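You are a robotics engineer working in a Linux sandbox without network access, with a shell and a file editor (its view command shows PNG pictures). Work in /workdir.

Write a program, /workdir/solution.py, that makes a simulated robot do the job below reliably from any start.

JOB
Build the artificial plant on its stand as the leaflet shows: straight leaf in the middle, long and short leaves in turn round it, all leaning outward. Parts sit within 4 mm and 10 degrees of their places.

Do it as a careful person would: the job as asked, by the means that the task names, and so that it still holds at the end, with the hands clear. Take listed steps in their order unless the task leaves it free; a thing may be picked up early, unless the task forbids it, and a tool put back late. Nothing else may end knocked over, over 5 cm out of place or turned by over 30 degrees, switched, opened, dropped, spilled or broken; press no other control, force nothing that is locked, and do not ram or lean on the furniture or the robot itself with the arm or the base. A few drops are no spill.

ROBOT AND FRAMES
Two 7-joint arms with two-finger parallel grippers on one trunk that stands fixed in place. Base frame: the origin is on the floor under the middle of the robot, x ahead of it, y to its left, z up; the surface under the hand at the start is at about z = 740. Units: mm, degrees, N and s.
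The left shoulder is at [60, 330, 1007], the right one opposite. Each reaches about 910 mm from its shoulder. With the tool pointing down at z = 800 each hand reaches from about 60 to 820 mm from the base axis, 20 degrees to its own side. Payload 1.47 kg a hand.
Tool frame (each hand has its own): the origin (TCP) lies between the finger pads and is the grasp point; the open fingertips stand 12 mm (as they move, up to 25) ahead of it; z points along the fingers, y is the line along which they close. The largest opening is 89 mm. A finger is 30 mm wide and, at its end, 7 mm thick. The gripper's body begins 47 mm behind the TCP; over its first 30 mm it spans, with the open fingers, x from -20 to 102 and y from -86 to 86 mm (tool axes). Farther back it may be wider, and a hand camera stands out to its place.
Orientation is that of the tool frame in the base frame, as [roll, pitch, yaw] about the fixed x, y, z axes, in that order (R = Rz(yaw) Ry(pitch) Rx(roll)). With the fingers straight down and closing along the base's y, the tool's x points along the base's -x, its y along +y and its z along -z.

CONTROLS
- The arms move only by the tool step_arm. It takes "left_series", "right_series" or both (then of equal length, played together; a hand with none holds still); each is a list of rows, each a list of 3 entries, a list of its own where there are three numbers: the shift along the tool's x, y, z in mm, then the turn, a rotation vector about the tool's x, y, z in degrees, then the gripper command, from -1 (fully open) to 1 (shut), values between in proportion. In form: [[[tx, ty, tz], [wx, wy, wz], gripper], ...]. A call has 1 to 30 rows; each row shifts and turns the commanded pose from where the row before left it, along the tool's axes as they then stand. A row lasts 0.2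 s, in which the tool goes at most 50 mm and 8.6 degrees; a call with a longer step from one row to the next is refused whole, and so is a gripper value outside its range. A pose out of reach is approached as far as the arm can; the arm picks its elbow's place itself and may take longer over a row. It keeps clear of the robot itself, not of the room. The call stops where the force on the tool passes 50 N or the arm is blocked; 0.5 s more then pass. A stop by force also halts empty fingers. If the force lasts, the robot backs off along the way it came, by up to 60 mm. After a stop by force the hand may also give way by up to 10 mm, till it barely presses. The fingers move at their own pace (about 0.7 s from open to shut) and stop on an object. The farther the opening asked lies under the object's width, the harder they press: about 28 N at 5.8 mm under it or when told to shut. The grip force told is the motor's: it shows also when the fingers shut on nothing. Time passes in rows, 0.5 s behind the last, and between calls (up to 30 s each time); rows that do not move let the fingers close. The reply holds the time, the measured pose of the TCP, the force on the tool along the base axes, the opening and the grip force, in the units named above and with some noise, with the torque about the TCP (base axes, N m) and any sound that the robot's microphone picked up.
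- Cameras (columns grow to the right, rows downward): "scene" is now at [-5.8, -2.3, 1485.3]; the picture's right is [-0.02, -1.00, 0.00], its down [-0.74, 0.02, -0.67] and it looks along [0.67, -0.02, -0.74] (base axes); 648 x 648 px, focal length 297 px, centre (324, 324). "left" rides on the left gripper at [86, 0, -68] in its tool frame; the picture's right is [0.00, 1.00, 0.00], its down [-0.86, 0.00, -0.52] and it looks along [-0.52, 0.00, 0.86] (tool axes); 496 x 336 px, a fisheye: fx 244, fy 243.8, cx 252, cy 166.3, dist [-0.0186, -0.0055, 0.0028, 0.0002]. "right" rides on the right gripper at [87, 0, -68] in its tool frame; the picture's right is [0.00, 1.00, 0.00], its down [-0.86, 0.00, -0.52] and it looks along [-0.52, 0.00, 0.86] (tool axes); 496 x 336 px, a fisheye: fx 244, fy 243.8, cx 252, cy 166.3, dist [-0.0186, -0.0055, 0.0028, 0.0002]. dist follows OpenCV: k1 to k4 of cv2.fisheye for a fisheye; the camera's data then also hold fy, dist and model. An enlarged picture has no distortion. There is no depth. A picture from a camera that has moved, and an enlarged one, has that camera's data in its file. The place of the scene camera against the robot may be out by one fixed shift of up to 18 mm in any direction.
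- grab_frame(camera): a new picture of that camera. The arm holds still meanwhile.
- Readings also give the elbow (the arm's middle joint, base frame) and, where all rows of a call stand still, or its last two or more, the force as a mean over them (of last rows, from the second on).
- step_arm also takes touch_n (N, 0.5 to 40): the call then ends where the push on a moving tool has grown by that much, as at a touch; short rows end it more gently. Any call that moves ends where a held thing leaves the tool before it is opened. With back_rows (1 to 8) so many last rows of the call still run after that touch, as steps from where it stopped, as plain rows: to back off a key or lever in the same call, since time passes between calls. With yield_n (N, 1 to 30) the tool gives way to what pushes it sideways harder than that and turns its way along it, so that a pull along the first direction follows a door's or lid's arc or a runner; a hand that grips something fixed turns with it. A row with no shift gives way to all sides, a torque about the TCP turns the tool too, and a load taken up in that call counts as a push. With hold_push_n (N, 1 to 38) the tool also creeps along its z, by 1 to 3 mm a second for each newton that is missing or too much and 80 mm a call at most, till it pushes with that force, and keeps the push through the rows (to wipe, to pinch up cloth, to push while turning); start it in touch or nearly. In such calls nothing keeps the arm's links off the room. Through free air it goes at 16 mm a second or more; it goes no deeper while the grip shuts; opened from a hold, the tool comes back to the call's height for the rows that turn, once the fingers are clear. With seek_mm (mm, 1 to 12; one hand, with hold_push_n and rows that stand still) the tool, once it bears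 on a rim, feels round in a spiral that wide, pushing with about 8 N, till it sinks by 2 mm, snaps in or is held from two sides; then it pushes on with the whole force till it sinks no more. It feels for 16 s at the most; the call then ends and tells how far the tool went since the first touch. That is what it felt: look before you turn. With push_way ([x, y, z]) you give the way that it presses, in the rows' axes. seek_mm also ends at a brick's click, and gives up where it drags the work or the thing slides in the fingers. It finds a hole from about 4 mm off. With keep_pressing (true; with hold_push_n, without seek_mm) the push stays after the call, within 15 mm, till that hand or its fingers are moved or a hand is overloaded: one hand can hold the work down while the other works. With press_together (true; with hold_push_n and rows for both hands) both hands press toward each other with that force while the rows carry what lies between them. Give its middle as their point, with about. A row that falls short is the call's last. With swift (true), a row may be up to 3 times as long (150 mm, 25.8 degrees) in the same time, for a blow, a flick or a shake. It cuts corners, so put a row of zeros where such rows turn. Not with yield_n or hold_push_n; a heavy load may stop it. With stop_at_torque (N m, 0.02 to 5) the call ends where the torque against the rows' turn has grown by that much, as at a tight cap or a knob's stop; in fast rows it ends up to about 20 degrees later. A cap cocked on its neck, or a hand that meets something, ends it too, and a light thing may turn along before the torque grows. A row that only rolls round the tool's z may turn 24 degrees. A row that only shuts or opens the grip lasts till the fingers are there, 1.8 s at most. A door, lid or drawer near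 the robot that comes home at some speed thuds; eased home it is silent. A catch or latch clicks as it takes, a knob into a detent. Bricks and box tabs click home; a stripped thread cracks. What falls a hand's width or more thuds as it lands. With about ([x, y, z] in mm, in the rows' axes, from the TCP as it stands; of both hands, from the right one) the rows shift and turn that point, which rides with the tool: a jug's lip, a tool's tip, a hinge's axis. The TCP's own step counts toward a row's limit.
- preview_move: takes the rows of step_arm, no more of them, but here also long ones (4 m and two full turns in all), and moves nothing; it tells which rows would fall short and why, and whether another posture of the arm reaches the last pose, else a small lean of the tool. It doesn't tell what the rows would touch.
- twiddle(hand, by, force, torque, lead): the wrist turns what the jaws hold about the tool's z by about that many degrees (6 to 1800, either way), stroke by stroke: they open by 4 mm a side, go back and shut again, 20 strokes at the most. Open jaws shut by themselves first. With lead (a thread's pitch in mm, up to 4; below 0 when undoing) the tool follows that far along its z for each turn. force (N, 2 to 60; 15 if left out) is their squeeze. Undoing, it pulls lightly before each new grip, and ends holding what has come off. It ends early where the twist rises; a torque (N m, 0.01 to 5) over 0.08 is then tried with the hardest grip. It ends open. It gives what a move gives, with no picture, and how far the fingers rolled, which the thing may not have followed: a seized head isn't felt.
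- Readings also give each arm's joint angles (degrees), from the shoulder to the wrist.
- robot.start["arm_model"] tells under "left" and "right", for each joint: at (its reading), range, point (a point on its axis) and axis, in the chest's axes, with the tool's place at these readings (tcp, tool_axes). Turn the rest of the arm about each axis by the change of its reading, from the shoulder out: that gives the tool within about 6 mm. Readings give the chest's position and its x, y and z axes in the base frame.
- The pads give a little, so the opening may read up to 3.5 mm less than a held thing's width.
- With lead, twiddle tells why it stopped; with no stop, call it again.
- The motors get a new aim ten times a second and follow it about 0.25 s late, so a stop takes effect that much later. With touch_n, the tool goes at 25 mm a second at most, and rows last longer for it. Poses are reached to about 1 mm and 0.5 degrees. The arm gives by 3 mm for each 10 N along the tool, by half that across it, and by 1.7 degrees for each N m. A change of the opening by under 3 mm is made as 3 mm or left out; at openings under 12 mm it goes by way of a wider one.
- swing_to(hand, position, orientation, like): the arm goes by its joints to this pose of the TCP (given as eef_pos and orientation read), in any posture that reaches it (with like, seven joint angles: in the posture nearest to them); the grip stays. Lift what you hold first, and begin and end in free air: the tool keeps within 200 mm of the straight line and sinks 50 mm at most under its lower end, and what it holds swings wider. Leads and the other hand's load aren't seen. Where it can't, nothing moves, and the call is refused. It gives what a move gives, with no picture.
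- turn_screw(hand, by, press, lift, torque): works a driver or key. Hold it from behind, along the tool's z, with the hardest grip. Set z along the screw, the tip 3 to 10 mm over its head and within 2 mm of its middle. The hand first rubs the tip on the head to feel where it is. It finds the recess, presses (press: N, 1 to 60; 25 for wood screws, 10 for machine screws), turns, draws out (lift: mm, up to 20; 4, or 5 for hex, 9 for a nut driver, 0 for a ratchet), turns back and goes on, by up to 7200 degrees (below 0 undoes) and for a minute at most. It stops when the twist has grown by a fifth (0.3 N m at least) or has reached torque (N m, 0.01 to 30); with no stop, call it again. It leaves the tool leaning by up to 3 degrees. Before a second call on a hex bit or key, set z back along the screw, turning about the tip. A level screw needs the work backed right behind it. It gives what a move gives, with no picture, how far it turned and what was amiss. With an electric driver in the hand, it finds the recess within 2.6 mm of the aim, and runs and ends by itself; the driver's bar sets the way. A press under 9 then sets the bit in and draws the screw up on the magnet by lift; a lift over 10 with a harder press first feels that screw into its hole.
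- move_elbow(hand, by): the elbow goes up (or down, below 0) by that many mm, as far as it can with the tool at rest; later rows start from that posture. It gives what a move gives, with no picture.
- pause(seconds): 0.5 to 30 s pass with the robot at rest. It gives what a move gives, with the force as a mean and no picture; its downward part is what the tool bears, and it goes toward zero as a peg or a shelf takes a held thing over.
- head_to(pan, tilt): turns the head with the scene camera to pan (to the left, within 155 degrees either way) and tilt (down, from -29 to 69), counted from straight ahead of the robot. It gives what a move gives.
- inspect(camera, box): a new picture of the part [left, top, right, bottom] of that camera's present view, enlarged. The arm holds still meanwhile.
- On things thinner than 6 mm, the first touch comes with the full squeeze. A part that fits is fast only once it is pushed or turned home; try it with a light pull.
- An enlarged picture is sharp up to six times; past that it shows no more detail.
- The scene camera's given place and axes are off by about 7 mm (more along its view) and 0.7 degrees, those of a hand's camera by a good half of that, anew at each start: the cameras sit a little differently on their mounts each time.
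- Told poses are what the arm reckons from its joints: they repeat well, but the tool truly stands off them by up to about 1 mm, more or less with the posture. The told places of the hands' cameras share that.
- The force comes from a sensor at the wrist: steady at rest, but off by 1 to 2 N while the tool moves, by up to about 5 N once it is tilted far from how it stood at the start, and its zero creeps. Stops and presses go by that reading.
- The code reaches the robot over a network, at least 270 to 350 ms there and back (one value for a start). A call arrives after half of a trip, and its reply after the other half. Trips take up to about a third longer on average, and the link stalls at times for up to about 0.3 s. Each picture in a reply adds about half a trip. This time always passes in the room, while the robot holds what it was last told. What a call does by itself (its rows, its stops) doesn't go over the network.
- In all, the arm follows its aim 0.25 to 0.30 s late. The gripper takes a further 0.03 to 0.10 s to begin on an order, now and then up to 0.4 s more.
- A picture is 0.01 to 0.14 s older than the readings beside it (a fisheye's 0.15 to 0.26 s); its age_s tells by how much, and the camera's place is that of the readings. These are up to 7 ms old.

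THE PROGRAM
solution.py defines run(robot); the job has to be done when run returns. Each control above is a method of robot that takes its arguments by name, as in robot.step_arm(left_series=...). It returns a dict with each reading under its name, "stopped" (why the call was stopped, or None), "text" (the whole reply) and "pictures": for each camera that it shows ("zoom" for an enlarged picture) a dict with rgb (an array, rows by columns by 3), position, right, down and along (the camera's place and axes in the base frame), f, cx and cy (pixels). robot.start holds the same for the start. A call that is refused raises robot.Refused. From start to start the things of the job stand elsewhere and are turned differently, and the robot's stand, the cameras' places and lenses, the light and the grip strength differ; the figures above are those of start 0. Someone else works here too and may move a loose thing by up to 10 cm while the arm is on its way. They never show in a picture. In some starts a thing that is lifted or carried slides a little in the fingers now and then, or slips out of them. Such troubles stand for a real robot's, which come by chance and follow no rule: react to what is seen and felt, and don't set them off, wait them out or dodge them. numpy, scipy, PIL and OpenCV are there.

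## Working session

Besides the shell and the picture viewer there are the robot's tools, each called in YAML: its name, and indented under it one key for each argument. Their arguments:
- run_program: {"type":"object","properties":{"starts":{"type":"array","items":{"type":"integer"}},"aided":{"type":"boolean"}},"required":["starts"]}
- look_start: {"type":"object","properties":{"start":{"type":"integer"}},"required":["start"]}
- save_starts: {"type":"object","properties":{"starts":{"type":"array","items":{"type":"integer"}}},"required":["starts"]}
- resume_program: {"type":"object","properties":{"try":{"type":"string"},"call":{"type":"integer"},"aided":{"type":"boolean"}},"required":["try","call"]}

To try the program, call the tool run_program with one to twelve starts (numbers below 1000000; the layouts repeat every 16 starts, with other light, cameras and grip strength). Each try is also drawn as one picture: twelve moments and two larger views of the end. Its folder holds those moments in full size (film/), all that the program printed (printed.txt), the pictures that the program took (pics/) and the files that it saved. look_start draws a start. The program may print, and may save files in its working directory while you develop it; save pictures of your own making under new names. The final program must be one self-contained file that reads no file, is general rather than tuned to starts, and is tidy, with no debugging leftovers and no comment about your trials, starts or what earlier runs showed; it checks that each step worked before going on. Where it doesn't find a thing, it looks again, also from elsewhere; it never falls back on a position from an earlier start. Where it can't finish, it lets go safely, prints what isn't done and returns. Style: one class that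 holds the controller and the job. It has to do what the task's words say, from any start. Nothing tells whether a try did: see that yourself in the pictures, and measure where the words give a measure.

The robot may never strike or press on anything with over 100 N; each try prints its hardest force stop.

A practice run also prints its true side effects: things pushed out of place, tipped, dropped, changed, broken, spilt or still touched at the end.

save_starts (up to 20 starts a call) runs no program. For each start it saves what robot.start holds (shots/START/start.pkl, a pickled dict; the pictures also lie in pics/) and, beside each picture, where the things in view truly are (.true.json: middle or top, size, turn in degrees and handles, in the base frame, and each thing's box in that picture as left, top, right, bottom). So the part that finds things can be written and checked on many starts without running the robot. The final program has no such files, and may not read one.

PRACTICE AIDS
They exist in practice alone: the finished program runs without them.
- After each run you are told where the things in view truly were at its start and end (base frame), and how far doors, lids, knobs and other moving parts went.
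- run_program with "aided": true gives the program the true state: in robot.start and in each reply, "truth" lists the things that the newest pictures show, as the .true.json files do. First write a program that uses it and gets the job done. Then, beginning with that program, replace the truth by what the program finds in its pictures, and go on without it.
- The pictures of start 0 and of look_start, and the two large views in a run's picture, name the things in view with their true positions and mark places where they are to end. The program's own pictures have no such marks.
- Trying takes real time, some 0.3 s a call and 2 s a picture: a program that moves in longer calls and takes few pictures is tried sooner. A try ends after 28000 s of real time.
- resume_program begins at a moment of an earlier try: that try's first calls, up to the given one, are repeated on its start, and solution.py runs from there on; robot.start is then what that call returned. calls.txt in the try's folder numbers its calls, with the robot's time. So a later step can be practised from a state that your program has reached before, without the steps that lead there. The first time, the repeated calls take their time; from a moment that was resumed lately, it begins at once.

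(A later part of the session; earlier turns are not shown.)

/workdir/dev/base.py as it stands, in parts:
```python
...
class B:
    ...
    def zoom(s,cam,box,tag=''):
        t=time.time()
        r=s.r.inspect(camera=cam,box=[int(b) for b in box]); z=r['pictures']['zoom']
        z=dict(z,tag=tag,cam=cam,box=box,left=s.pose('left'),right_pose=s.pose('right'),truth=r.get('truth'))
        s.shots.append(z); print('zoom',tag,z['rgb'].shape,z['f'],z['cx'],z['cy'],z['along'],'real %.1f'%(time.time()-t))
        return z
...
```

```bash
cd /workdir/dev; sed -n 291,540p p4_job.py; cat tail.py; cat show.py
```

```text
            tracks = np.stack([shifted(tools, by) for by in (40 * Z, *way, way[-1] + 40 * Z)], 1)
            tracks = tracks[gap(carried(tracks, gripper(0))).min(1) > 2]
            postures, strain = self.plan(hand, tracks) if len(tracks) else (None, [np.inf])
            if np.isfinite(strain).any():
                break
        else:
            raise Trouble(f"the {name} cannot be drawn out of its corner")
        k = np.argmax(np.isfinite(strain))
        tool = tracks[k, 1]
        self.log("drag", name, way[11], way[-1], tool[:3, 2], np.degrees(postures[k, 1]))
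        self.jaws(hand, 0)
        self.require(self.travel(hand, postures[k, 0], tracks[k, 0]), f"the way to the {name} is blocked")
        self.move(hand, shifted(tool, (TABLE - apply(tool, [-15, 0, fingertip(0)])[2]) * Z), 1.5, touch_n=3)
        start = self.aim[hand]
        self.follow(hand, [shifted(start, by) for by in way[[11, -1]]], 8, hold_push_n=5, push_way=(-tool[2, :3]).tolist())
        self.put(name, shifted(thing.T, (self.tool(hand) - start)[:3, 3] * [1, 1, 0]))
        self.move(hand, shifted(self.tool(hand), 40 * Z), 12)
        self.jaws(hand, 40)

    # The steps of the job

    def place_stand(self):
        stand = self.things["stand"]
        goal = self.bring("stand", self.seats("stand"), 30)
        self.lower("stand", goal)
        self.let_go(stand.hand)
        stand.T = goal

    def stack(self, name):
        """Sets the pot on the stand, or the weight or the disc in the pot."""
        thing, (base, _, height) = self.things[name], SEATS[name]
        hand, seat = thing.hand, self.things[base].T
        goal = self.bring(name, self.seats(name), height, TARGETS)
        middle = (self.middle(name)[0] + self.middle(base)[0]) / 2
        views = self.look(OTHER[hand], middle, 135, [name, base], [heading(k) - 0.6 * Z for k in range(6)])
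        self.things[base].done = self.refit(base, views, FLAT / 5) and close(self.things[base].T, seat, 5, 5) or base != "stand"
        self.require(self.things[base].done, "the stand has moved")
        self.things[base].T = seat
        self.refit(name, views + [self.peek(hand, *self.middle(name), [name])], FREE / 2)
        self.require(self.lower(name, goal) < 15, f"the {name} does not go down to its place")
        self.let_go(hand)
        thing.T = goal
        self.require(self.examine(name), f"the {name} is not where it was put")
        if self.seated(name):
            thing.T = goal
            if name == "disc":
                self.calibrate(220)
            else:
                self.examine(name, FLAT / 5 * [1, 1, 0, 0, 0, 0])
            thing.done = True

    def meeting(self, name):
        """Postures in which the hand at a leaf's collar and the other one can meet, and the other's grasp on the blade."""
        thing, count = self.things[name], 600
        giver, taker, grasps = thing.hand, OTHER[thing.hand], blade_grasps(thing.kind)
        tools = (self.seats(thing.kind)[:, None] @ grasps).reshape(-1, 4, 4)
        ahead = self.plan(taker, np.stack([tools, shifted(tools, 60 * Z), tools @ pose(-55 * Z)], 1))[1].reshape(-1, len(grasps)).min(0)
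        ahead[self.hands_gap(thing.kind, inverse(thing.hold)[None])[0] < 5] = np.inf
        which = self.random.integers(len(grasps), size=count)
        places = self.random.uniform([400, -200, 880], [680, 200, 1080], (count, 3))
        ways = self.random.uniform([-0.3, 0.3, -1], [1, 1, 0], (count, 3)) * [1, SIDE[giver], 1]
        takes = np.array([facing(place, way, self.random.normal(size=3)) for place, way in zip(places, ways)])
        gives = takes @ np.linalg.inv(thing.hold @ grasps)[which]
        taking, cost = self.plan(taker, np.stack([takes, takes @ pose(-70 * Z)], 1))
        giving, more = self.plan(giver, np.stack([gives, gives @ pose(-70 * Z)], 1))
        cost += more + ahead[which] + (places[:, 2] - 880) / 200
        for hand, postures in ((taker, taking), (giver, giving)):
            gap = self.room(hand, other=MAST)
            gaps = np.minimum(self.posture_gap(hand, postures[:, 0], gap), self.posture_gap(hand, postures[:, 1], gap))
            cost += np.where(gaps > 25, 2 * np.exp(-abs(gaps) / 40), np.inf)
        for k in np.argsort(cost)[:min(np.isfinite(cost).sum(), 30)]:
            if self.room(giver, other=self.body(taker, taking[k, 0]))(self.arm_balls(giver, giving[k, :1]))[0] > 30:
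                self.log("meeting", cost[k], places[k], takes[k, :3, 2], gives[k, :3, 2], np.degrees(giving[k, 0]), np.degrees(taking[k, 0]))
                return giving[k, 0], taking[k, 1], grasps[which[k]]
        raise Trouble(f"the {name} cannot be handed over from this grip")

    def hand_over(self, name):
        """Passes a leaf from the hand at its collar to the other one, which takes its blade from the tip."""
        thing = self.things[name]
        giver, taker = thing.hand, OTHER[thing.hand]
        self.jaws(taker, 26)
        for _ in range(3):
            giving, taking, grasp = self.meeting(name)
            self.require(self.travel(giver, giving) and self.holds(giver), f"the {name} was not brought to the other hand")
            self.require(self.travel(taker, taking), "the other hand could not come to it")
            planned = thing.T @ grasp
            self.require(self.refit(name, [self.peek(hand, *self.middle(name), [name]) for hand in SIDE]),
                         f"the {name} has shifted in the hand")
            if close(planned, thing.T @ grasp, 20, 12):
                break
            self.park(taker)
        else:
            raise Trouble(f"the {name} does not stay still in the hand")
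        self.move(taker, thing.T @ grasp @ pose(-70 * Z))
        self.require(self.move(taker, thing.T @ grasp, 5, touch_n=4), "the other hand met something")
        self.require(0.8 < self.jaws(taker, 0) < 8, f"the other hand missed the {name}")
        thing.hand, thing.hold = taker, inverse(self.tool(taker)) @ thing.T
        self.let_go(giver, 70)
        self.require(self.holds(taker), f"the {name} slipped out")

    def sight(self, name, slot):
        """Measures a held leaf over its slot with both cameras, each set right by what it sees of the disc."""
        thing, disc = self.things[name], self.things["disc"]
        point = apply(disc.T @ slot, 15 * Z)
        views = [self.peek(hand, point, 62, ["disc"]) for hand in (thing.hand, OTHER[thing.hand])]
        fits = [self.fit(disc.shape, disc.T, [view], [3, 2, 1, 0.5, 0.5], np.array([3, 3, 3, 0, 0, 0.05])) for view in views]
        self.log("disc", [(round(m, 2), (T - disc.T)[:3, 3], (yaw_of(T) - yaw_of(disc.T)) / DEG) for T, m in fits])
        self.require(fits[0][1] > 0.2, "the disc has moved")
        disc.T = fits[0][0]
        views[1].camera = shifted(views[1].camera, (disc.T - fits[1][0])[:3, 3])
        self.require(self.refit(name, views), f"the {name} has shifted in the hand")
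        self.put(name, self.fit(thing.shape.foot, thing.T, views, [1, 0.5, 0.5], np.array([0.5, 0.5, 0.5, 0, 0, 0]))[0])

    def peg_error(self, name, goal):
        """How far the end of a leaf's peg stands beside where it would be at the goal."""
        return np.hypot(*apply(inverse(goal) @ self.things[name].T, -PEG * Z)[:2])

    def align(self, name, goal):
        """Nudges a held leaf till its peg is at the goal; the arm's aim is too coarse for one move to do that."""
        thing = self.things[name]
        for count in range(10):
            tilt = pose(-PEG * Z, self.random.uniform(-1, 1, 3) * [1, 1, 0.3] * min(count / 4, 0.8) * DEG) @ pose(PEG * Z)
            self.move(thing.hand, goal @ tilt @ inverse(thing.hold), 10)
            self.require(self.holds(thing.hand), f"the {name} slipped out")
            if self.peg_error(name, goal) < 0.25 + 0.03 * count:
                break

    def insert(self, name):
        """Stands a leaf that is held by its blade in a free slot, or in the socket."""
        thing, disc = self.things[name], self.things["disc"]
        hand, helper = thing.hand, OTHER[thing.hand]
        self.park(helper)
        slot = inverse(disc.T) @ self.bring(name, self.seats(thing.kind), 60, TARGETS)
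        self.move(hand, disc.T @ slot @ pose((PEG + 16) * Z) @ inverse(thing.hold), 15)
        out = (disc.T @ slot)[:3, 1]
        self.require(self.look(helper, apply(disc.T @ slot, 15 * Z), 62, [name, "disc"], [out - 0.9 * Z, -out - 0.9 * Z], 220),
                     "the other camera cannot see the slot")
        self.sight(name, slot)
        offsets = [0 * Z] + [size * heading(k * 90 * DEG + turn) for size, turn in ((0.7, 0), (1.2, 45 * DEG)) for k in (1, 3, 0, 2)]
        for _ in range(16):
            hover = slot @ pose(offsets[0] + (PEG + 4) * Z)
            self.align(name, disc.T @ hover)
            self.sight(name, slot)
            self.log("error", 10 * (apply(inverse(disc.T @ slot) @ thing.T, -PEG * Z)), turn_of(inverse(disc.T @ slot) @ thing.T) / DEG)
            if self.peg_error(name, disc.T @ hover) < 0.6 and close(thing.T, disc.T @ hover, 3, 2):
                self.move(hand, shifted(self.aim[hand], -(PEG + 7) * disc.T[:3, 2]), 1.0, touch_n=4)
                height = apply(inverse(disc.T @ slot), thing.T[:3, 3])[2]
                self.log("inserted", height)
                if height < PEG - 8:
                    break
                self.move(hand, shifted(self.aim[hand], 5 * Z), 2)
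                offsets.append(offsets.pop(0))
        else:
            raise Trouble(f"the {name} does not go into its slot")
        self.let_go(hand, 70, 24)
        thing.T = disc.T @ slot
        self.require(self.examine(name, FREE / 2), f"the {name} is not where it was put")
        self.log("leaf in slot", (inverse(disc.T @ slot) @ thing.T)[:3, 3], turn_of(inverse(disc.T @ slot) @ thing.T) / DEG)
        thing.done = self.seated(name)

    def hindrance(self, name):
        """A loose part that has to be moved first: a leaf that lies on the thing, or anything on the stand's place."""
        cloud = self.cloud(name)
        for other, thing in self.things.items():
            if other != name and thing.kind in STEPS and not thing.done:
                points = self.cloud(other)
                if name == "stand" and np.hypot(*(points - self.site)[:, :2].T).min() < SITE_RADIUS:
                    return other
                rise = (points[:, None, 2] - cloud[:, 2])[cdist(points[:, :2], cloud[:, :2]) < 4]
                if thing.kind in BLADES and len(rise) and np.median(rise) > 0 and cdist(points, cloud).min() < 12:
                    return other
        return None

    def easiest(self, kind):
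        """The loose part of this kind that is the easiest to take."""
        costs = {}
        for name in self.named(kind):
            if not self.things[name].done:
                grasp = self.choose_grasp(name)
                costs[name] = (grasp.cost if grasp else 30) + 10 * bool(self.hindrance(name))
        self.require(costs, f"no {kind} {'leaf ' * (kind in BLADES)}was found")
        return min(costs, key=costs.get)

    def advance(self, kind):
        """Puts a part of this kind in its place, or does one thing that has to be done before that."""
        if kind == "stand":
            self.site = self.choose_site()
        wanted = self.easiest(kind)
        name = self.hindrance(wanted) or wanted
        thing = self.things[name]
        self.require(self.examine(name, FREE if thing.kind in BLADES or thing.T[2, 3] > TABLE + 35 else FLAT),
                     f"the {name} is not where it was seen")
        if name == "stand" and np.linalg.norm(thing.T[:3, 3] - self.site) < 15:
            thing.done = True
            return
        grasp = self.choose_grasp(name)
        if not grasp:
            self.require(thing.kind in BLADES, f"the {name} cannot be gripped where it is")
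            self.drag(name)
            return
        self.take(name, grasp)
        if name != wanted:
            self.set_aside(name)
        elif kind == "stand":
            self.place_stand()
        elif kind in SEATS:
            self.stack(name)
        else:
            if grasp.pose[2, 3] < 55:
                self.hand_over(name)
            self.insert(name)

    def free_hands(self):
        """Lays down what is held, draws the empty hands back and takes both arms out of the way."""
        held = {thing.hand: name for name, thing in self.things.items() if thing.hand and self.holds(thing.hand)}
        for hand in SIDE:
            if hand not in held:
                self.let_go(hand, 50 * (self.tool(hand)[2, 3] < 1100))
                self.park(hand)
        for hand, name in held.items():
            self.move(hand, shifted(self.tool(hand), 45 * Z), 12)
            try:
                self.set_aside(name)
            except Trouble:
                self.move(hand, shifted(self.tool(hand), (TABLE - self.cloud(name)[:, 2].min()) * Z), 3, touch_n=4)
                self.let_go(hand)
            self.park(hand)

    def build(self, surveyed=False):
        attempts, troubles = 0, 0
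        while self.remaining() and attempts < 14:
            before = len(self.remaining())
            try:
                for count in range(0 if surveyed else 2):
                    self.survey(70 * bool(count or troubles))
                    if not self.missing():
                        break
                surveyed = True
                self.advance(self.remaining()[0])
            except (Trouble, self.robot.Refused) as trouble:
                print(f"Looking again: {trouble}.")
                surveyed, troubles = False, troubles + 1
                self.free_hands()
            attempts = attempts + 1 if len(self.remaining()) >= before else 0
        for hand in SIDE:
            self.park(hand)
        print(f"Not done: {', '.join(self.remaining())}." if self.remaining() else "The plant is built.")


import pickle, time, traceback
np.set_printoptions(suppress=True, precision=1, linewidth=200)
MAXBAD = 5
LOG = open("log.txt", "w")
def fmt(a):
    if isinstance(a, (float, np.floating)): return "%.2f" % a
    if isinstance(a, (list, tuple)): return "[" + " ".join(map(fmt, a)) + "]"
    return str(a)
class Spy:
    def __init__(s, robot): s.r = robot; s.start = robot.start; s.Refused = robot.Refused; s.n = 0; s.shots = []; s.P = None; s.truth = None
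    def __getattr__(s, name):
        def call(**k):
            try: r = getattr(s.r, name)(**k)
            except s.r.Refused as x:
                print("  ! refused", name, x, file=LOG, flush=True); raise
            s.n += 1
            if r.get("truth"): s.truth = r["truth"]
            if name == "inspect":
                z = dict(r["pictures"]["zoom"], cam=k["camera"], call=s.n, state={a: b for a, b in s.P.state.items() if a[:4] in ("left", "righ")}, truth=r.get("truth"),
                         things={n: (t.kind, t.T.copy(), t.hand, t.done) for n, t in s.P.things.items()}, mount=dict(s.P.mount))
                z["rgb"] = cv2.imencode(".png", z["rgb"])[1]; s.shots.append(z)
                print("  #%d shot %d %s" % (s.n, len(s.shots) - 1, k["camera"]), file=LOG)
            elif name in ("step_arm", "swing_to"):
                h = k.get("hand") or ("left" if "left_series" in k else "right")
                print("  #%d %s %s" % (s.n, name[:4], h[0]), len(k.get(h + "_series", [])), "T" if "touch_n" in k else "", np.array(r[h + "_eef_pos"]), np.round(r[h + "_joint angles"]).astype(int),
                      "w", r[h + "_grip_width"], "F", np.array(r[h + "_contact_force"]), r["stopped"] or "", file=LOG, flush=True)
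            return r
        return call
class Dev(Planter):
    def log(self, *a): print(*map(fmt, a), file=LOG, flush=True)
    def follow(self, hand, poses, stride=35.0, **o):
        ok = super().follow(hand, poses, stride, **o); d, a = apart(self.tool(hand), poses[-1])
        print("     off %.2f %.2f" % (d, a / DEG), "" if ok else "SHORT", file=LOG); return ok
    def require(self, c, t):
        if not c: self.log("TROUBLE", t); self.bad = getattr(self, "bad", 0) + 1
        if getattr(self, "bad", 0) > MAXBAD: raise SystemError("too many troubles")
        super().require(c, t)
KEEP = "things batches mount inset site floor white opening aim rest arms random".split()
def traced(name):
    def call(self, *a, **k):
        pickle.dump({k_: getattr(self, k_) for k_ in KEEP if hasattr(self, k_)} | {"n": self.robot.n}, open("ck%d.pkl" % self.robot.n, "wb"))
        self.log("==", name, [x for x in a if isinstance(x, (str, int))], "@", self.robot.n)
        return getattr(Planter, name)(self, *a, **k)
    return call
for _n in "survey advance stack hand_over insert set_aside drag free_hands".split():
    if hasattr(Planter, _n): setattr(Dev, _n, traced(_n))
def run(robot):
    spy = Spy(robot)
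    if CK:
        import base64, zlib
        d = pickle.loads(zlib.decompress(base64.b64decode(CK))); spy.n = d.pop("n")
        P = spy.P = Dev.__new__(Dev); P.robot = spy; P.state = dict(robot.start); P.__dict__.update(d)
        for t in P.things.values(): t.shape = SHAPES.get(t.kind, t.shape)
    else:
        P = spy.P = Dev(spy)
    t0 = time.time()
    try:
        MODE(P)
    except Exception:
        traceback.print_exc(file=LOG); print(traceback.format_exc()[-100:])
    P.log("real", time.time() - t0, "cpu", time.process_time(), "sim", P.state["time"], "calls", spy.n)
    pickle.dump(dict(shots=spy.shots, white=P.white, start={k: v for k, v in robot.start.items()}, things={n: (t.kind, t.T, t.hand, t.done) for n, t in P.things.items()}), open("shots.pkl", "wb"))
# show.py run idx,idx [W] [ncols] : shots with the outlines of things as known two shots later
exec(open('/workdir/dev/off.py').read())
def loadrun(d):
    import glob
    d=glob.glob(f'/workdir/runs/{d}*')[0]; D=pickle.load(open(d+'/shots.pkl','rb'))
    P=fresh(int(d.split('start')[-1])%16); P.white=D.get('white',P.white); P.log=print; return P,D
def restore(P,D,i,later=0,skip=None):
    S=D['shots']; z=dict(S[i]); z['rgb']=cv2.imdecode(z['rgb'],1); P.state.update(z['state']); P.mount=dict(z['mount'] if not later else S[min(i+later,len(S)-1)]['mount']); P.robot.shot=z
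    th=S[i+later]['things'] if i+later<len(S) else D['things']
    P.things={n:SimpleNamespace(kind=k,shape=SHAPES[k],T=T,hand=h,done=d,hold=inverse(P.tool(h))@T if h else None) for n,(k,T,h,d) in th.items() if k in SHAPES}
    v=P.snap(z['cam'],[0,0,1,1],list(P.things) if skip is None else skip); v.rgb=z['rgb']; return v
if __name__=='__main__' and sys.argv[0].endswith('show.py'):
    P,D=loadrun(sys.argv[1]); W=int(sys.argv[3]) if len(sys.argv)>3 else 496; nc=int(sys.argv[4]) if len(sys.argv)>4 else 4; ims=[]
    for a in sys.argv[2].split(','):
        i=int(a.rstrip('+r')); v=restore(P,D,i,a.count('+'))
        im=v.rgb[...,::-1].copy() if 'r' in a else drawing(P,v); im=cv2.resize(im,(W,W),interpolation=cv2.INTER_AREA); cv2.putText(im,a,(3,14),0,.5,(0,255,255),1); ims.append(im)
    while len(ims)%nc: ims.append(0*ims[0])
    cv2.imwrite('/tmp/s.png',np.vstack([np.hstack(ims[i:i+nc]) for i in range(0,len(ims),nc)]))
```

```bash
cd /workdir; ls start0/pics shots runs/015_start1 | head -80; cat dev/off.py; cat /tmp/plan.py; cat /tmp/t2.py; nproc; free -g
```

```text
runs/015_start1:
calls.txt
ck0.pkl
ck1000.pkl
ck1009.pkl
ck103.pkl
ck1048.pkl
ck1060.pkl
ck1067.pkl
ck1098.pkl
ck1110.pkl
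ck1120.pkl
ck1153.pkl
ck1166.pkl
ck1177.pkl
ck1186.pkl
ck1190.pkl
ck1198.pkl
ck122.pkl
ck1238.pkl
ck1249.pkl
ck1260.pkl
ck1261.pkl
ck1264.pkl
ck1271.pkl
ck1304.pkl
ck1315.pkl
ck1326.pkl
ck134.pkl
ck1357.pkl
ck1361.pkl
ck1370.pkl
ck1401.pkl
ck1413.pkl
ck1423.pkl
ck157.pkl
ck168.pkl
ck175.pkl
ck187.pkl
ck223.pkl
ck236.pkl
ck248.pkl
ck284.pkl
ck295.pkl
ck307.pkl
ck338.pkl
ck343.pkl
ck352.pkl
ck356.pkl
ck361.pkl
ck392.pkl
ck405.pkl
ck416.pkl
ck442.pkl
ck453.pkl
ck464.pkl
ck497.pkl
ck510.pkl
ck521.pkl
ck593.pkl
ck604.pkl
ck614.pkl
ck65.pkl
ck774.pkl
ck778.pkl
ck787.pkl
ck819.pkl
ck833.pkl
ck844.pkl
ck86.pkl
ck90.pkl
ck996.pkl
film
film.png
log.txt
pics
printed.txt
shots.pkl
solution.py

import pickle,time,sys
src=''.join(open(f'/workdir/dev/{p}.py').read() for p in('p0_geo','p1_shapes','p2_arm','p3_eye'))
import os
if os.path.exists('/workdir/dev/p4_job.py'): src+=open('/workdir/dev/p4_job.py').read()
open('/tmp/joined.py','w').write(src); exec(compile(src,'/tmp/joined.py','exec'))
np.set_printoptions(suppress=True,precision=1,linewidth=160)
class Fake:
    def __init__(s,st): s.start=st
    def inspect(s,**k): return {'pictures':{'zoom':s.shot}}
def fresh(s,verbose=False):
    P=Planter(Fake(pickle.load(open(f'/workdir/shots/{s}/start.pkl','rb')))); P.log=print if verbose else lambda *a:None
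    return P
def replay(P,z):
    for h,k in(('left','left'),('right','right_pose')):
        p,R=z[k]; P.state[h+'_eef_pos']=p; P.state[h+'_orientation']=Rotation.from_matrix(R).as_euler('xyz',degrees=True)
        P.state[h+'_joint angles']=np.degrees(P.rest[h])
    P.robot.shot=z; v=P.snap(z['cam'],[0,0,1,1]); v.rgb=z['rgb']; return v
KN={'three-legged plant stand':'stand','clay pot':'pot','cement weight':'weight','pebble disc':'disc','long leaf':'long','short leaf':'short','straight leaf':'straight'}
def truth(s):
    import json,glob
    o={}
    for f in glob.glob(f'/workdir/shots/{s}/pics/*.true.json'):
        for t in json.load(open(f))['things']: o[t['name'],tuple(t['centre'])]=t
    if os.path.exists(f'/workdir/runs/008_start{s}/truth.pkl'):
        o={(t['name'],tuple(t['centre'])):t for t in pickle.load(open(f'/workdir/runs/008_start{s}/truth.pkl','rb'))}
    return list(o.values())
def mid(t):
    c=t.shape.cloud; return apply(t.T,(c.min(0)+c.max(0))/2)
def compare(P,tr):
    out=[]
    for t in tr:
        k=KN.get(t['name'])
        if not k: continue
        c=[(np.linalg.norm(mid(x)-t['centre']),n) for n,x in P.things.items() if x.kind==k]
        if not c or min(c)[0]>25: out.append(f"MISS {k} {t['centre']} tilt{t['tilt']}"); continue
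        x=P.things[min(c)[1]]; dt=np.degrees(np.arccos(np.clip(x.T[2,2],-1,1)))-t['tilt']
        out.append(f"{k[:3]}:{min(c)[0]:.1f}"+(f"/{dt:.0f}" if k in BLADES else ''))
    return ' '.join(out)
def drawing(P,v,k=1):
    im=cv2.resize(v.rgb[...,::-1],None,fx=k,fy=k)
    for t in [t for t in P.things.values() if t.hand] or P.things.values():
        pts=P.outline(v,placed(t.T,t.shape.edges))[0] if hasattr(t.shape,'edges') else apply(t.T,t.shape.cloud)[::3]
        for p in P.project(v,pts)[0]:
            if abs(p).max()<3000: cv2.circle(im,tuple(np.int32((p+.5)*k*16-8).tolist()),10,(0,0,255),-1,cv2.LINE_AA,4)
    return im
exec(open('/workdir/dev/off.py').read())
def topview(P,label,marks=(),k=.62):
    im=np.full((int(640*k),int(1300*k),3),255,np.uint8)
    px=lambda p:(int((650-p[1])*k),int((1040-p[0])*k))
    for h in SIDE.values():
        for r in(712,800): cv2.circle(im,px([60,330*h]),int(r*k),(200,200,200),1)
    for n,t in sorted(P.things.items(),key=lambda e:P.cloud(e[0])[:,2].mean()):
        c=P.cloud(n)
        for i,p in enumerate(c):
            col={'rack':(60,150,210),'pot':(60,60,200),'leaflet':(190,190,190)}.get(t.kind,(80,80,80))
            if t.kind in BLADES: col=(0,0,0) if t.shape.cloud[i,2]<22 and i<len(c)-330 else (255,0,255) if n in marks else (0,int(np.clip(140+(p[2]-740)*3,0,255)),0)
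            cv2.circle(im,px(p),1,col,-1)
    cv2.putText(im,label,(3,16),0,.6,(0,0,0),2); return im
if __name__=='__main__' and sys.argv[0].endswith('plan.py'):
  ims=[]
  for s in map(int,sys.argv[1].split(',')):
    P=fresh(s); P.things,P.inset=pickle.load(open(f'/tmp/things{s}.pkl','rb')); P.floor=TABLE
    ims.append(topview(P,str(s),[n for n,t in P.things.items() if t.kind in BLADES and not P.choose_grasp(n)]))
  cv2.imwrite('/tmp/s.png',np.vstack([np.hstack(ims[i:i+2]) for i in range(0,len(ims),2)]))
exec(open('/workdir/dev/off.py').read())
P=fresh(0)
for k in TARGETS:
    G,c=upright_grasps(k); cl=SHAPES[k].cloud
    for i in(0,3): b=carried(G[i],gripper(GRIPS[k][0])); print(k,G[i,:3,3],G[i,:3,2]*100,'low',(b[:,2]-b[:,3]).min().round(1),'gap',(cKDTree(cl).query(b[:,:3])[0]-b[:,3]).min().round(1))
for s in map(int,sys.argv[1].split(',')):
    P=fresh(s); P.things,P.inset=pickle.load(open(f'/tmp/things{s}.pkl','rb')); P.floor=TABLE; t0=time.time(); o=[]
    for n,t in P.things.items():
        if t.kind in GRIPS:
            g=P.choose_grasp(n); o.append(f"{n[:3]}:{g.hand[0]}{g.cost:.1f}" if g else f"{n[:3]}:NONE{t.T[:3,3].round()}")
    print(s,P.choose_site(),' '.join(o),'%.0fs'%(time.time()-t0))
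2
               total        used        free      shared  buff/cache   available
Mem:               3           0           3           0           0           3
Swap:              0           0           0
```

View /workdir/start0/pics/000_scene.png

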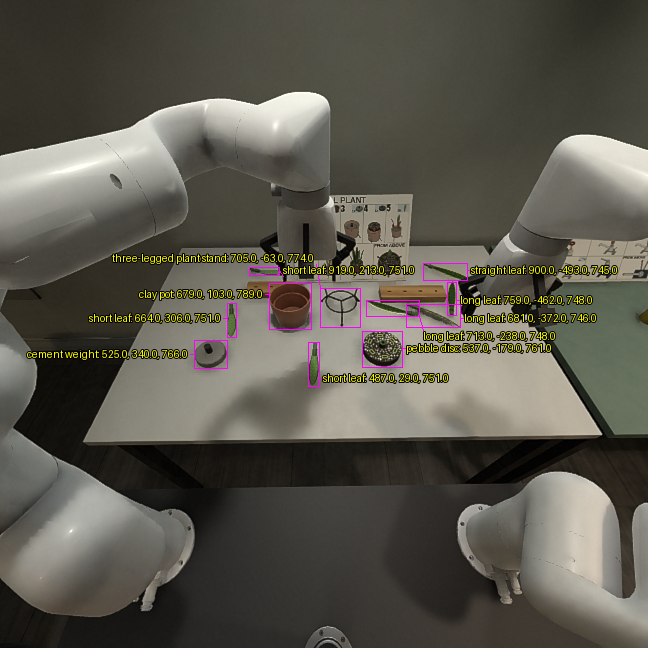

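```bash
cd /workdir; export OMP_NUM_THREADS=1 OPENBLAS_NUM_THREADS=1; time python /tmp/plan.py 0,1,2,3,7,10,12,5; ls shots; ls shots/4 shots/4/pics
```

```text
0
1
10
11
12
13
14
15
2
3
4
5
6
7
8
9
shots/4:
pics
start.pkl

shots/4/pics:
000_left.json
000_left.png
000_left.true.json
000_right.json
000_right.png
000_right.true.json
000_scene.json
000_scene.png
000_scene.true.json
real	0m35.019s
user	0m34.158s
sys	0m0.778s
```

View /tmp/s.png

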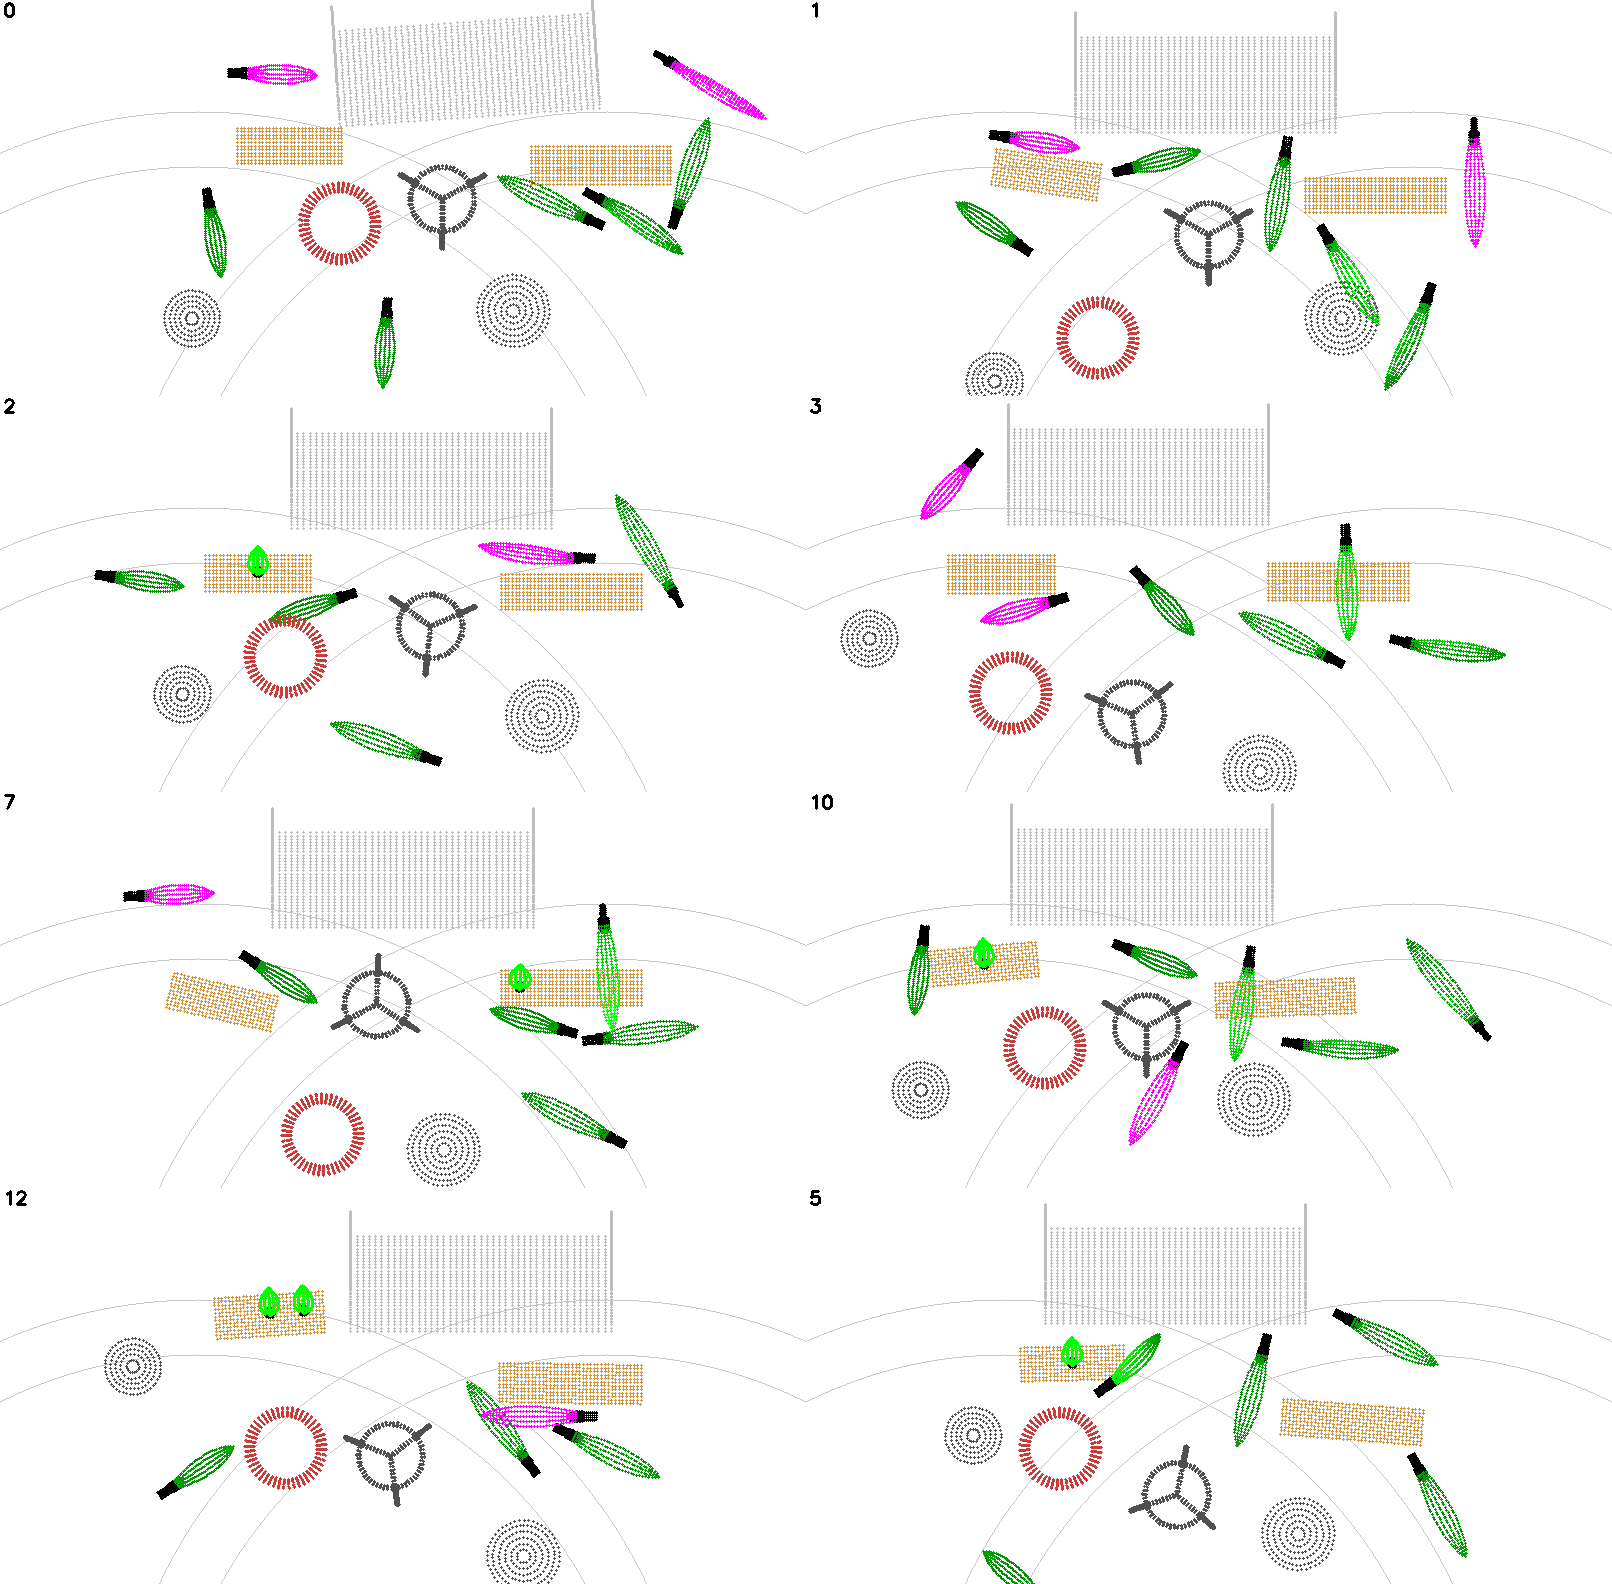

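```bash
cd /workdir; for s in 0 1 2 15; do tail -1 runs/015_start$s/log.txt; done; dev/lg 015_start1/ | grep -v "^refit\|^disc \|^error\|^meeting\|^leaf [0-9]\|^ closer\|^leaflet\|^pot \|^weight \|^stand " | cut -c1-170 | head -130
```

```text
real 1026.11 cpu 150.23 sim 1734.50 calls 754
real 1883.49 cpu 199.85 sim 2783.80 calls 1431
real 2357.50 cpu 250.95 sim 3485.60 calls 1855
real 1602.31 cpu 182.29 sim 2428.90 calls 1156grep: /workdir/runs/015_start1/calls.txt/log.txt: Not a directory
```

```bash
cd /workdir; sed -i 's#ls -d /workdir/runs/$1\* | head -1#ls -d /workdir/runs/$1 /workdir/runs/$1* 2>/dev/null | head -1#' dev/lg; dev/lg 015_start1 | grep -v "^refit\|^disc \|^error\|^meeting\|^leaf [0-9]\|^ closer\|^leaflet\|^pot \|^weight \|^stand \|^above\|^== hand_over" | cut -c1-130 | head -120
```

```text
== survey [0] @ 0
calibrate 8 0.30 [ 526.4 -215.5 764.7] [-0.1 -0. 57.3] [[[-0.9 -0.7 6.3] [ 0.2 -0.3 0.1]] [[ 3. -4. -3.3] [-0.1 0.3 -0.1]]]
== advance [stand] @ 65
grasp stand right 0.23 24 [ 0. 0. -1.] [29.9 44.7 0. 71.4 -0. 63.9 29.9]
== advance [stand] @ 86
== advance [pot] @ 90
grasp pot left 0.18 24 [-0.1 0. -1. ] [ 18.9 18.2 0. 105.2 0.1 60.6 -88.6]
== stack [pot] @ 103
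== advance [weight] @ 122
grasp weight left 1.22 40 [-0. 0. -1.] [ -2.3 -9.1 0. 148. 0. 41.2 10.2]
== stack [weight] @ 134
== advance [disc] @ 157
grasp long leaf 2 right 0.60 29.00 [-0. 0.1 -1. ] [ 11.2 35.6 0. 90.5 5.4 53.6 -21.8]
== set_aside [long leaf 2] @ 168
== advance [disc] @ 175
grasp disc right 0.46 38 [ 0. -0. -1.] [ 13.7 10.6 0. 124. -0. 45.4 3.6]
== stack [disc] @ 187
calibrate 8 0.38 [353.2 -0.2 868.1] [-0.1 -0. 57.3] [[[-1.2 -0.5 5.6] [ 0.2 -0.3 0. ]] [[ 3.2 -4.3 -3.8] [-0.2 0.3 -0.1]]]
== advance [short] @ 223
grasp short leaf 1 left 0.35 29.00 [-0.1 -0.1 -1. ] [-1.4 35.7 0. 89.3 9.5 61. 49.4]
== insert [short leaf 1] @ 248
inserted -0.70
leaf in slot [-0.3 1.2 -0. ] [-1.2 0.4 -0.3]
== advance [short] @ 284
grasp short leaf 2 left 0.90 29.00 [ 0.2 0. -1. ] [ 17.8 49.6 0. 69.7 -8.2 49.4 -58.8]
== insert [short leaf 2] @ 307
inserted -0.01
leaf in slot [-0.7 0. -0.9] [-2.7 0. -0.5]
== advance [short] @ 338
== drag [short leaf 3] @ 343
drag short leaf 3 [39.7 96.6 0. ] [-82.9 178.4 0. ] [ 0.3 0.2 -0.9] [ 6.5 61.7 0. 60.4 -22.1 43.1 56.4]
== advance [short] @ 352
TROUBLE the short leaf 3 is not where it was seen
== free_hands [] @ 356
== survey [70] @ 361
== advance [short] @ 392
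grasp short leaf 3 left 5.34 29.00 [ 0.4 -0.7 -0.6] [ -17.5 60.6 0. 61.9 59.1 60.2 -107.9]
== insert [short leaf 3] @ 416
inserted -0.92
leaf in slot [-0.1 -1.1 1. ] [-1.3 0.3 -2.1]
== advance [long] @ 442
grasp long leaf 1 right 1.43 29.00 [-0.5 -0.3 -0.8] [ -2.8 31.5 0. 100.5 -21.9 79.1 -31.4]
== insert [long leaf 1] @ 464
inserted -0.18
leaf in slot [-0. -0.7 1.8] [-2. 0.5 4.3]
== advance [long] @ 497
grasp long leaf 2 right 1.23 29.00 [ 0.4 -0.1 -0.9] [ 18.5 49.4 0. 74.1 -16.1 37.9 38.6]
== insert [long leaf 2] @ 521
inserted 0.38
leaf in slot [-1.2 0.2 0.5] [-2.7 0.4 -0. ]
== advance [long] @ 593
grasp long leaf 3 right 1.15 29.00 [-0.4 0.2 -0.9] [-6.5 41. 0. 80.9 6.3 83.8 10.3]
== insert [long leaf 3] @ 614
inserted 20.68
inserted 20.33
inserted 21.10
inserted 20.46
inserted 21.05
inserted 20.15
inserted 22.01
inserted 20.54
inserted 22.04
inserted 20.20
inserted 19.66
== free_hands [] @ 774
== set_aside [long leaf 3] @ 778
== survey [70] @ 787
== advance [long] @ 819
grasp long leaf 3 right 0.42 29.00 [ 0. -0. -1.] [ 58.5 42.6 0. 78.4 -1.7 60.3 -11.8]
== insert [long leaf 3] @ 844
inserted 20.46
inserted 20.69
inserted 21.89
inserted 21.42
inserted 21.33
inserted 20.77
inserted 21.36
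inserted 21.50
inserted 20.12
inserted 21.05
== free_hands [] @ 996
== set_aside [long leaf 3] @ 1000
== survey [70] @ 1009
== advance [long] @ 1048
grasp long leaf 3 right 1.54 29.00 [-0.3 0.4 -0.9] [ 56.6 56.5 0. 62.1 36.6 53.5 -88.8]
TROUBLE the fingers met something on their way to the long leaf 3
== free_hands [] @ 1060
== survey [70] @ 1067
== advance [long] @ 1098
grasp long leaf 3 left 1.53 29.00 [-0.2 0.3 -0.9] [ 6.5 -2.9 0. 145.2 -19.6 54.2 -34.7]
== insert [long leaf 3] @ 1120
inserted 10.19
leaf in slot [0.5 1.2 0.6] [-3.1 0.3 0.1]
== advance [straight] @ 1153
grasp straight leaf 1 right 1.89 29.00 [ 0.4 -0.1 -0.9] [-6.7 48.4 0. 77.2 -3.8 31.9 -5.4]
== insert [straight leaf 1] @ 1177
TROUBLE the disc has moved
== free_hands [] @ 1186
== set_aside [straight leaf 1] @ 1190
== survey [70] @ 1198
== advance [straight] @ 1238
grasp straight leaf 1 left 1.17 29.00 [ 0.1 0.1 -1. ] [ 3.2 15.8 0. 122.3 -13.2 39.9 -70.1]
== insert [straight leaf 1] @ 1260
TROUBLE the straight leaf 1 was not brought to its place
== free_hands [] @ 1261
== set_aside [straight leaf 1] @ 1264
== survey [70] @ 1271
== advance [straight] @ 1304
grasp straight leaf 1 right 1.21 29.00 [-0.2 -0.1 -1. ] [ 0.7 30.6 0. 97. -6. 61.2 -66.6]
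== insert [straight leaf 1] @ 1326
TROUBLE the disc has moved
== free_hands [] @ 1357
== set_aside [straight leaf 1] @ 1361
== survey [70] @ 1370
== advance [straight] @ 1401
grasp straight leaf 1 left 0.99 29.00 [-0.3 0.5 -0.8] [ 4.1 10.2 0. 132.3 -32.4 61.3 -40. ]
== insert [straight leaf 1] @ 1423
TROUBLE the disc has moved
Traceback (most recent call last):
 File "solution.py", line 1468, in run
```

```bash
cd /workdir; export OMP_NUM_THREADS=1 OPENBLAS_NUM_THREADS=1; dev/lg 015_start1 all | sed -n '/insert \[straight leaf 1\] @ 1326/,/free_hands/p' | grep -v "step" | cut -c1-170 | head -50; dev/lg 015_start1 all | tail -22 | grep shot
```

```text
== insert [straight leaf 1] @ 1326
 #1333 shot 392 right
 #1334 shot 393 left
 #1335 shot 394 right
disc [[0.31 [-0.2 1.6 0.2] 1.64] [0.27 [-0. 0.9 0.2] 1.66]]
refit straight leaf 1 2 0.36 [ 2. 2.8 -0.1] 5.12
 #1344 shot 395 left
 #1345 shot 396 right
disc [[0.34 [-0.1 0.2 0.2] 0.12] [0.28 [ 0.1 -0.7 0.1] 0.01]]
refit straight leaf 1 2 0.39 [ 0.4 0.5 -1.1] 14.01
error [17. 19.7 27. ] [ 3.6 -2.2 -13.5]
 #1356 shot 397 left
 #1357 shot 398 right
disc [[0.15 [ 0.1 0.2 -0. ] 0.43] [0.27 [-0. -1. 0.5] -0.16]]
TROUBLE the disc has moved
== free_hands [] @ 1357
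```

```bash
cd /workdir; export OMP_NUM_THREADS=1 OPENBLAS_NUM_THREADS=1; python dev/show.py 015_start1/ 393r,394r,397r,398r 2>&1 | tail -3; ls -d runs/015_start1*
```

```text
    d=glob.glob(f'/workdir/runs/{d}*')[0]; D=pickle.load(open(d+'/shots.pkl','rb'))
                                                         ~~~~^^^^^^^^^^^^^^^^^^^^^
NotADirectoryError: [Errno 20] Not a directory: '/workdir/runs/015_start1/ck1413.pkl/shots.pkl'
runs/015_start1
runs/015_start15
```

```bash
cd /workdir; export OMP_NUM_THREADS=1 OPENBLAS_NUM_THREADS=1; sed -i "s#d=glob.glob(f'/workdir/runs/{d}\*')\[0\]#d=sorted(glob.glob(f'/workdir/runs/{d}*'))[0]#" dev/show.py; python dev/show.py 015_start1 393r,394r,397r,398r 480 2>&1 | tail -3
```

```text
(no output)
```

View /tmp/s.png

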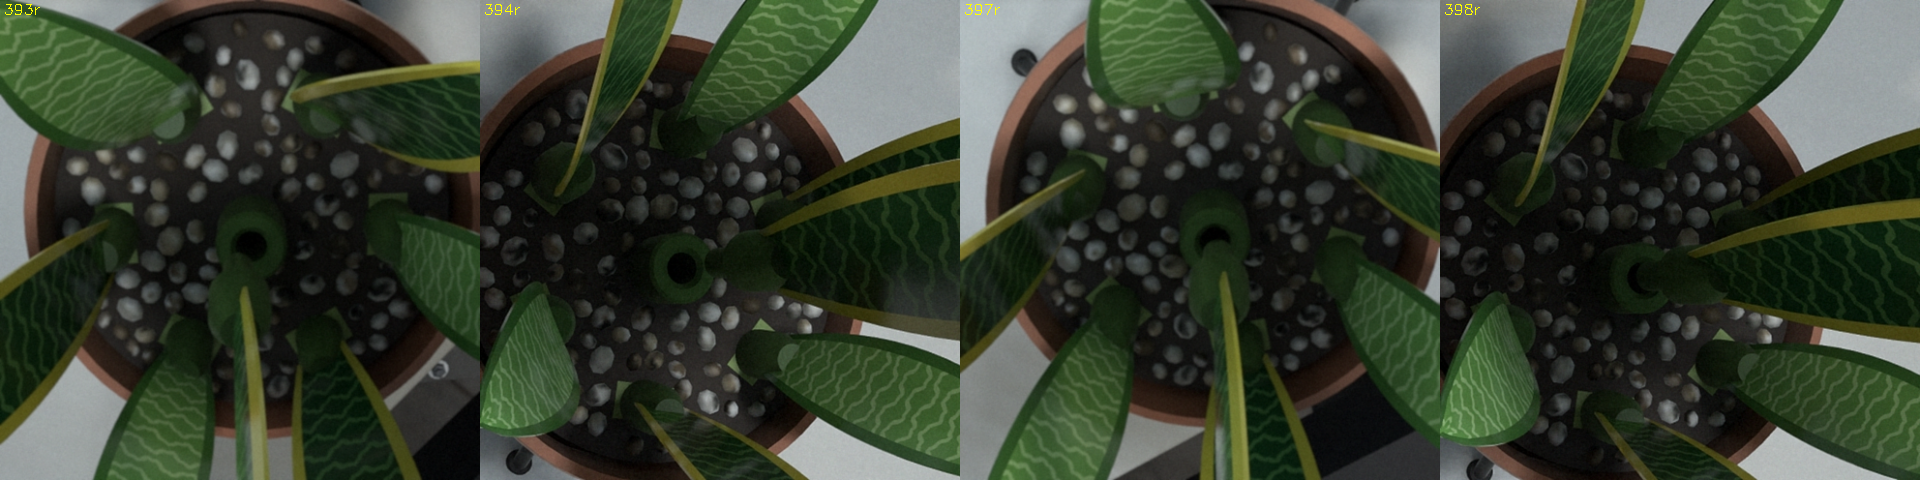

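```bash
cd /workdir; ls runs/002_start1/pics runs/003_start2/pics runs/004_start2/pics pics | head -70; ls /tmp/*.png | head -40
```

```text
pics:

runs/002_start1/pics:
000_left.json
000_left.png
000_right.json
000_right.png
000_scene.json
000_scene.png

runs/003_start2/pics:
000_left.json
000_left.png
000_right.json
000_right.png
000_scene.json
000_scene.png
001_zoom.json
001_zoom.png
002_zoom.json
002_zoom.png
003_zoom.json
003_zoom.png
004_zoom.json
004_zoom.png
005_zoom.json
005_zoom.png
006_zoom.json
006_zoom.png
007_zoom.json
007_zoom.png
008_zoom.json
008_zoom.png
009_zoom.json
009_zoom.png
010_zoom.json
010_zoom.png
011_zoom.json
011_zoom.png

runs/004_start2/pics:
000_left.json
000_left.png
000_right.json
000_right.png
000_scene.json
000_scene.png
002_zoom.json
002_zoom.png
003_zoom.json
003_zoom.png
004_zoom.json
004_zoom.png
005_zoom.json
005_zoom.png
008_zoom.json
008_zoom.png
011_zoom.json
011_zoom.png
014_zoom.json
014_zoom.png
015_right.json
015_right.png
/tmp/d0.png
/tmp/d1.png
/tmp/d10.png
/tmp/d12.png
/tmp/d14.png
/tmp/d15.png
/tmp/d2.png
/tmp/d3.png
/tmp/d5.png
/tmp/d7.png
/tmp/d8.png
/tmp/l.png
/tmp/o.png
/tmp/s.png
/tmp/sheet0.png
/tmp/sheet1.png
```

```bash
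cd /workdir; python - <<'F'
import cv2,glob,numpy as np
fs=sorted(glob.glob('runs/003_start2/pics/*zoom.png'))
ims=[cv2.putText(cv2.resize(cv2.imread(f),(240,240)),f[-12:-9],(3,14),0,.5,(0,255,255),1) for f in fs]
while len(ims)%6: ims.append(0*ims[0])
cv2.imwrite('/tmp/s.png',np.vstack([np.hstack(ims[i:i+6]) for i in range(0,len(ims),6)]))
F
```

```text
(no output)
```

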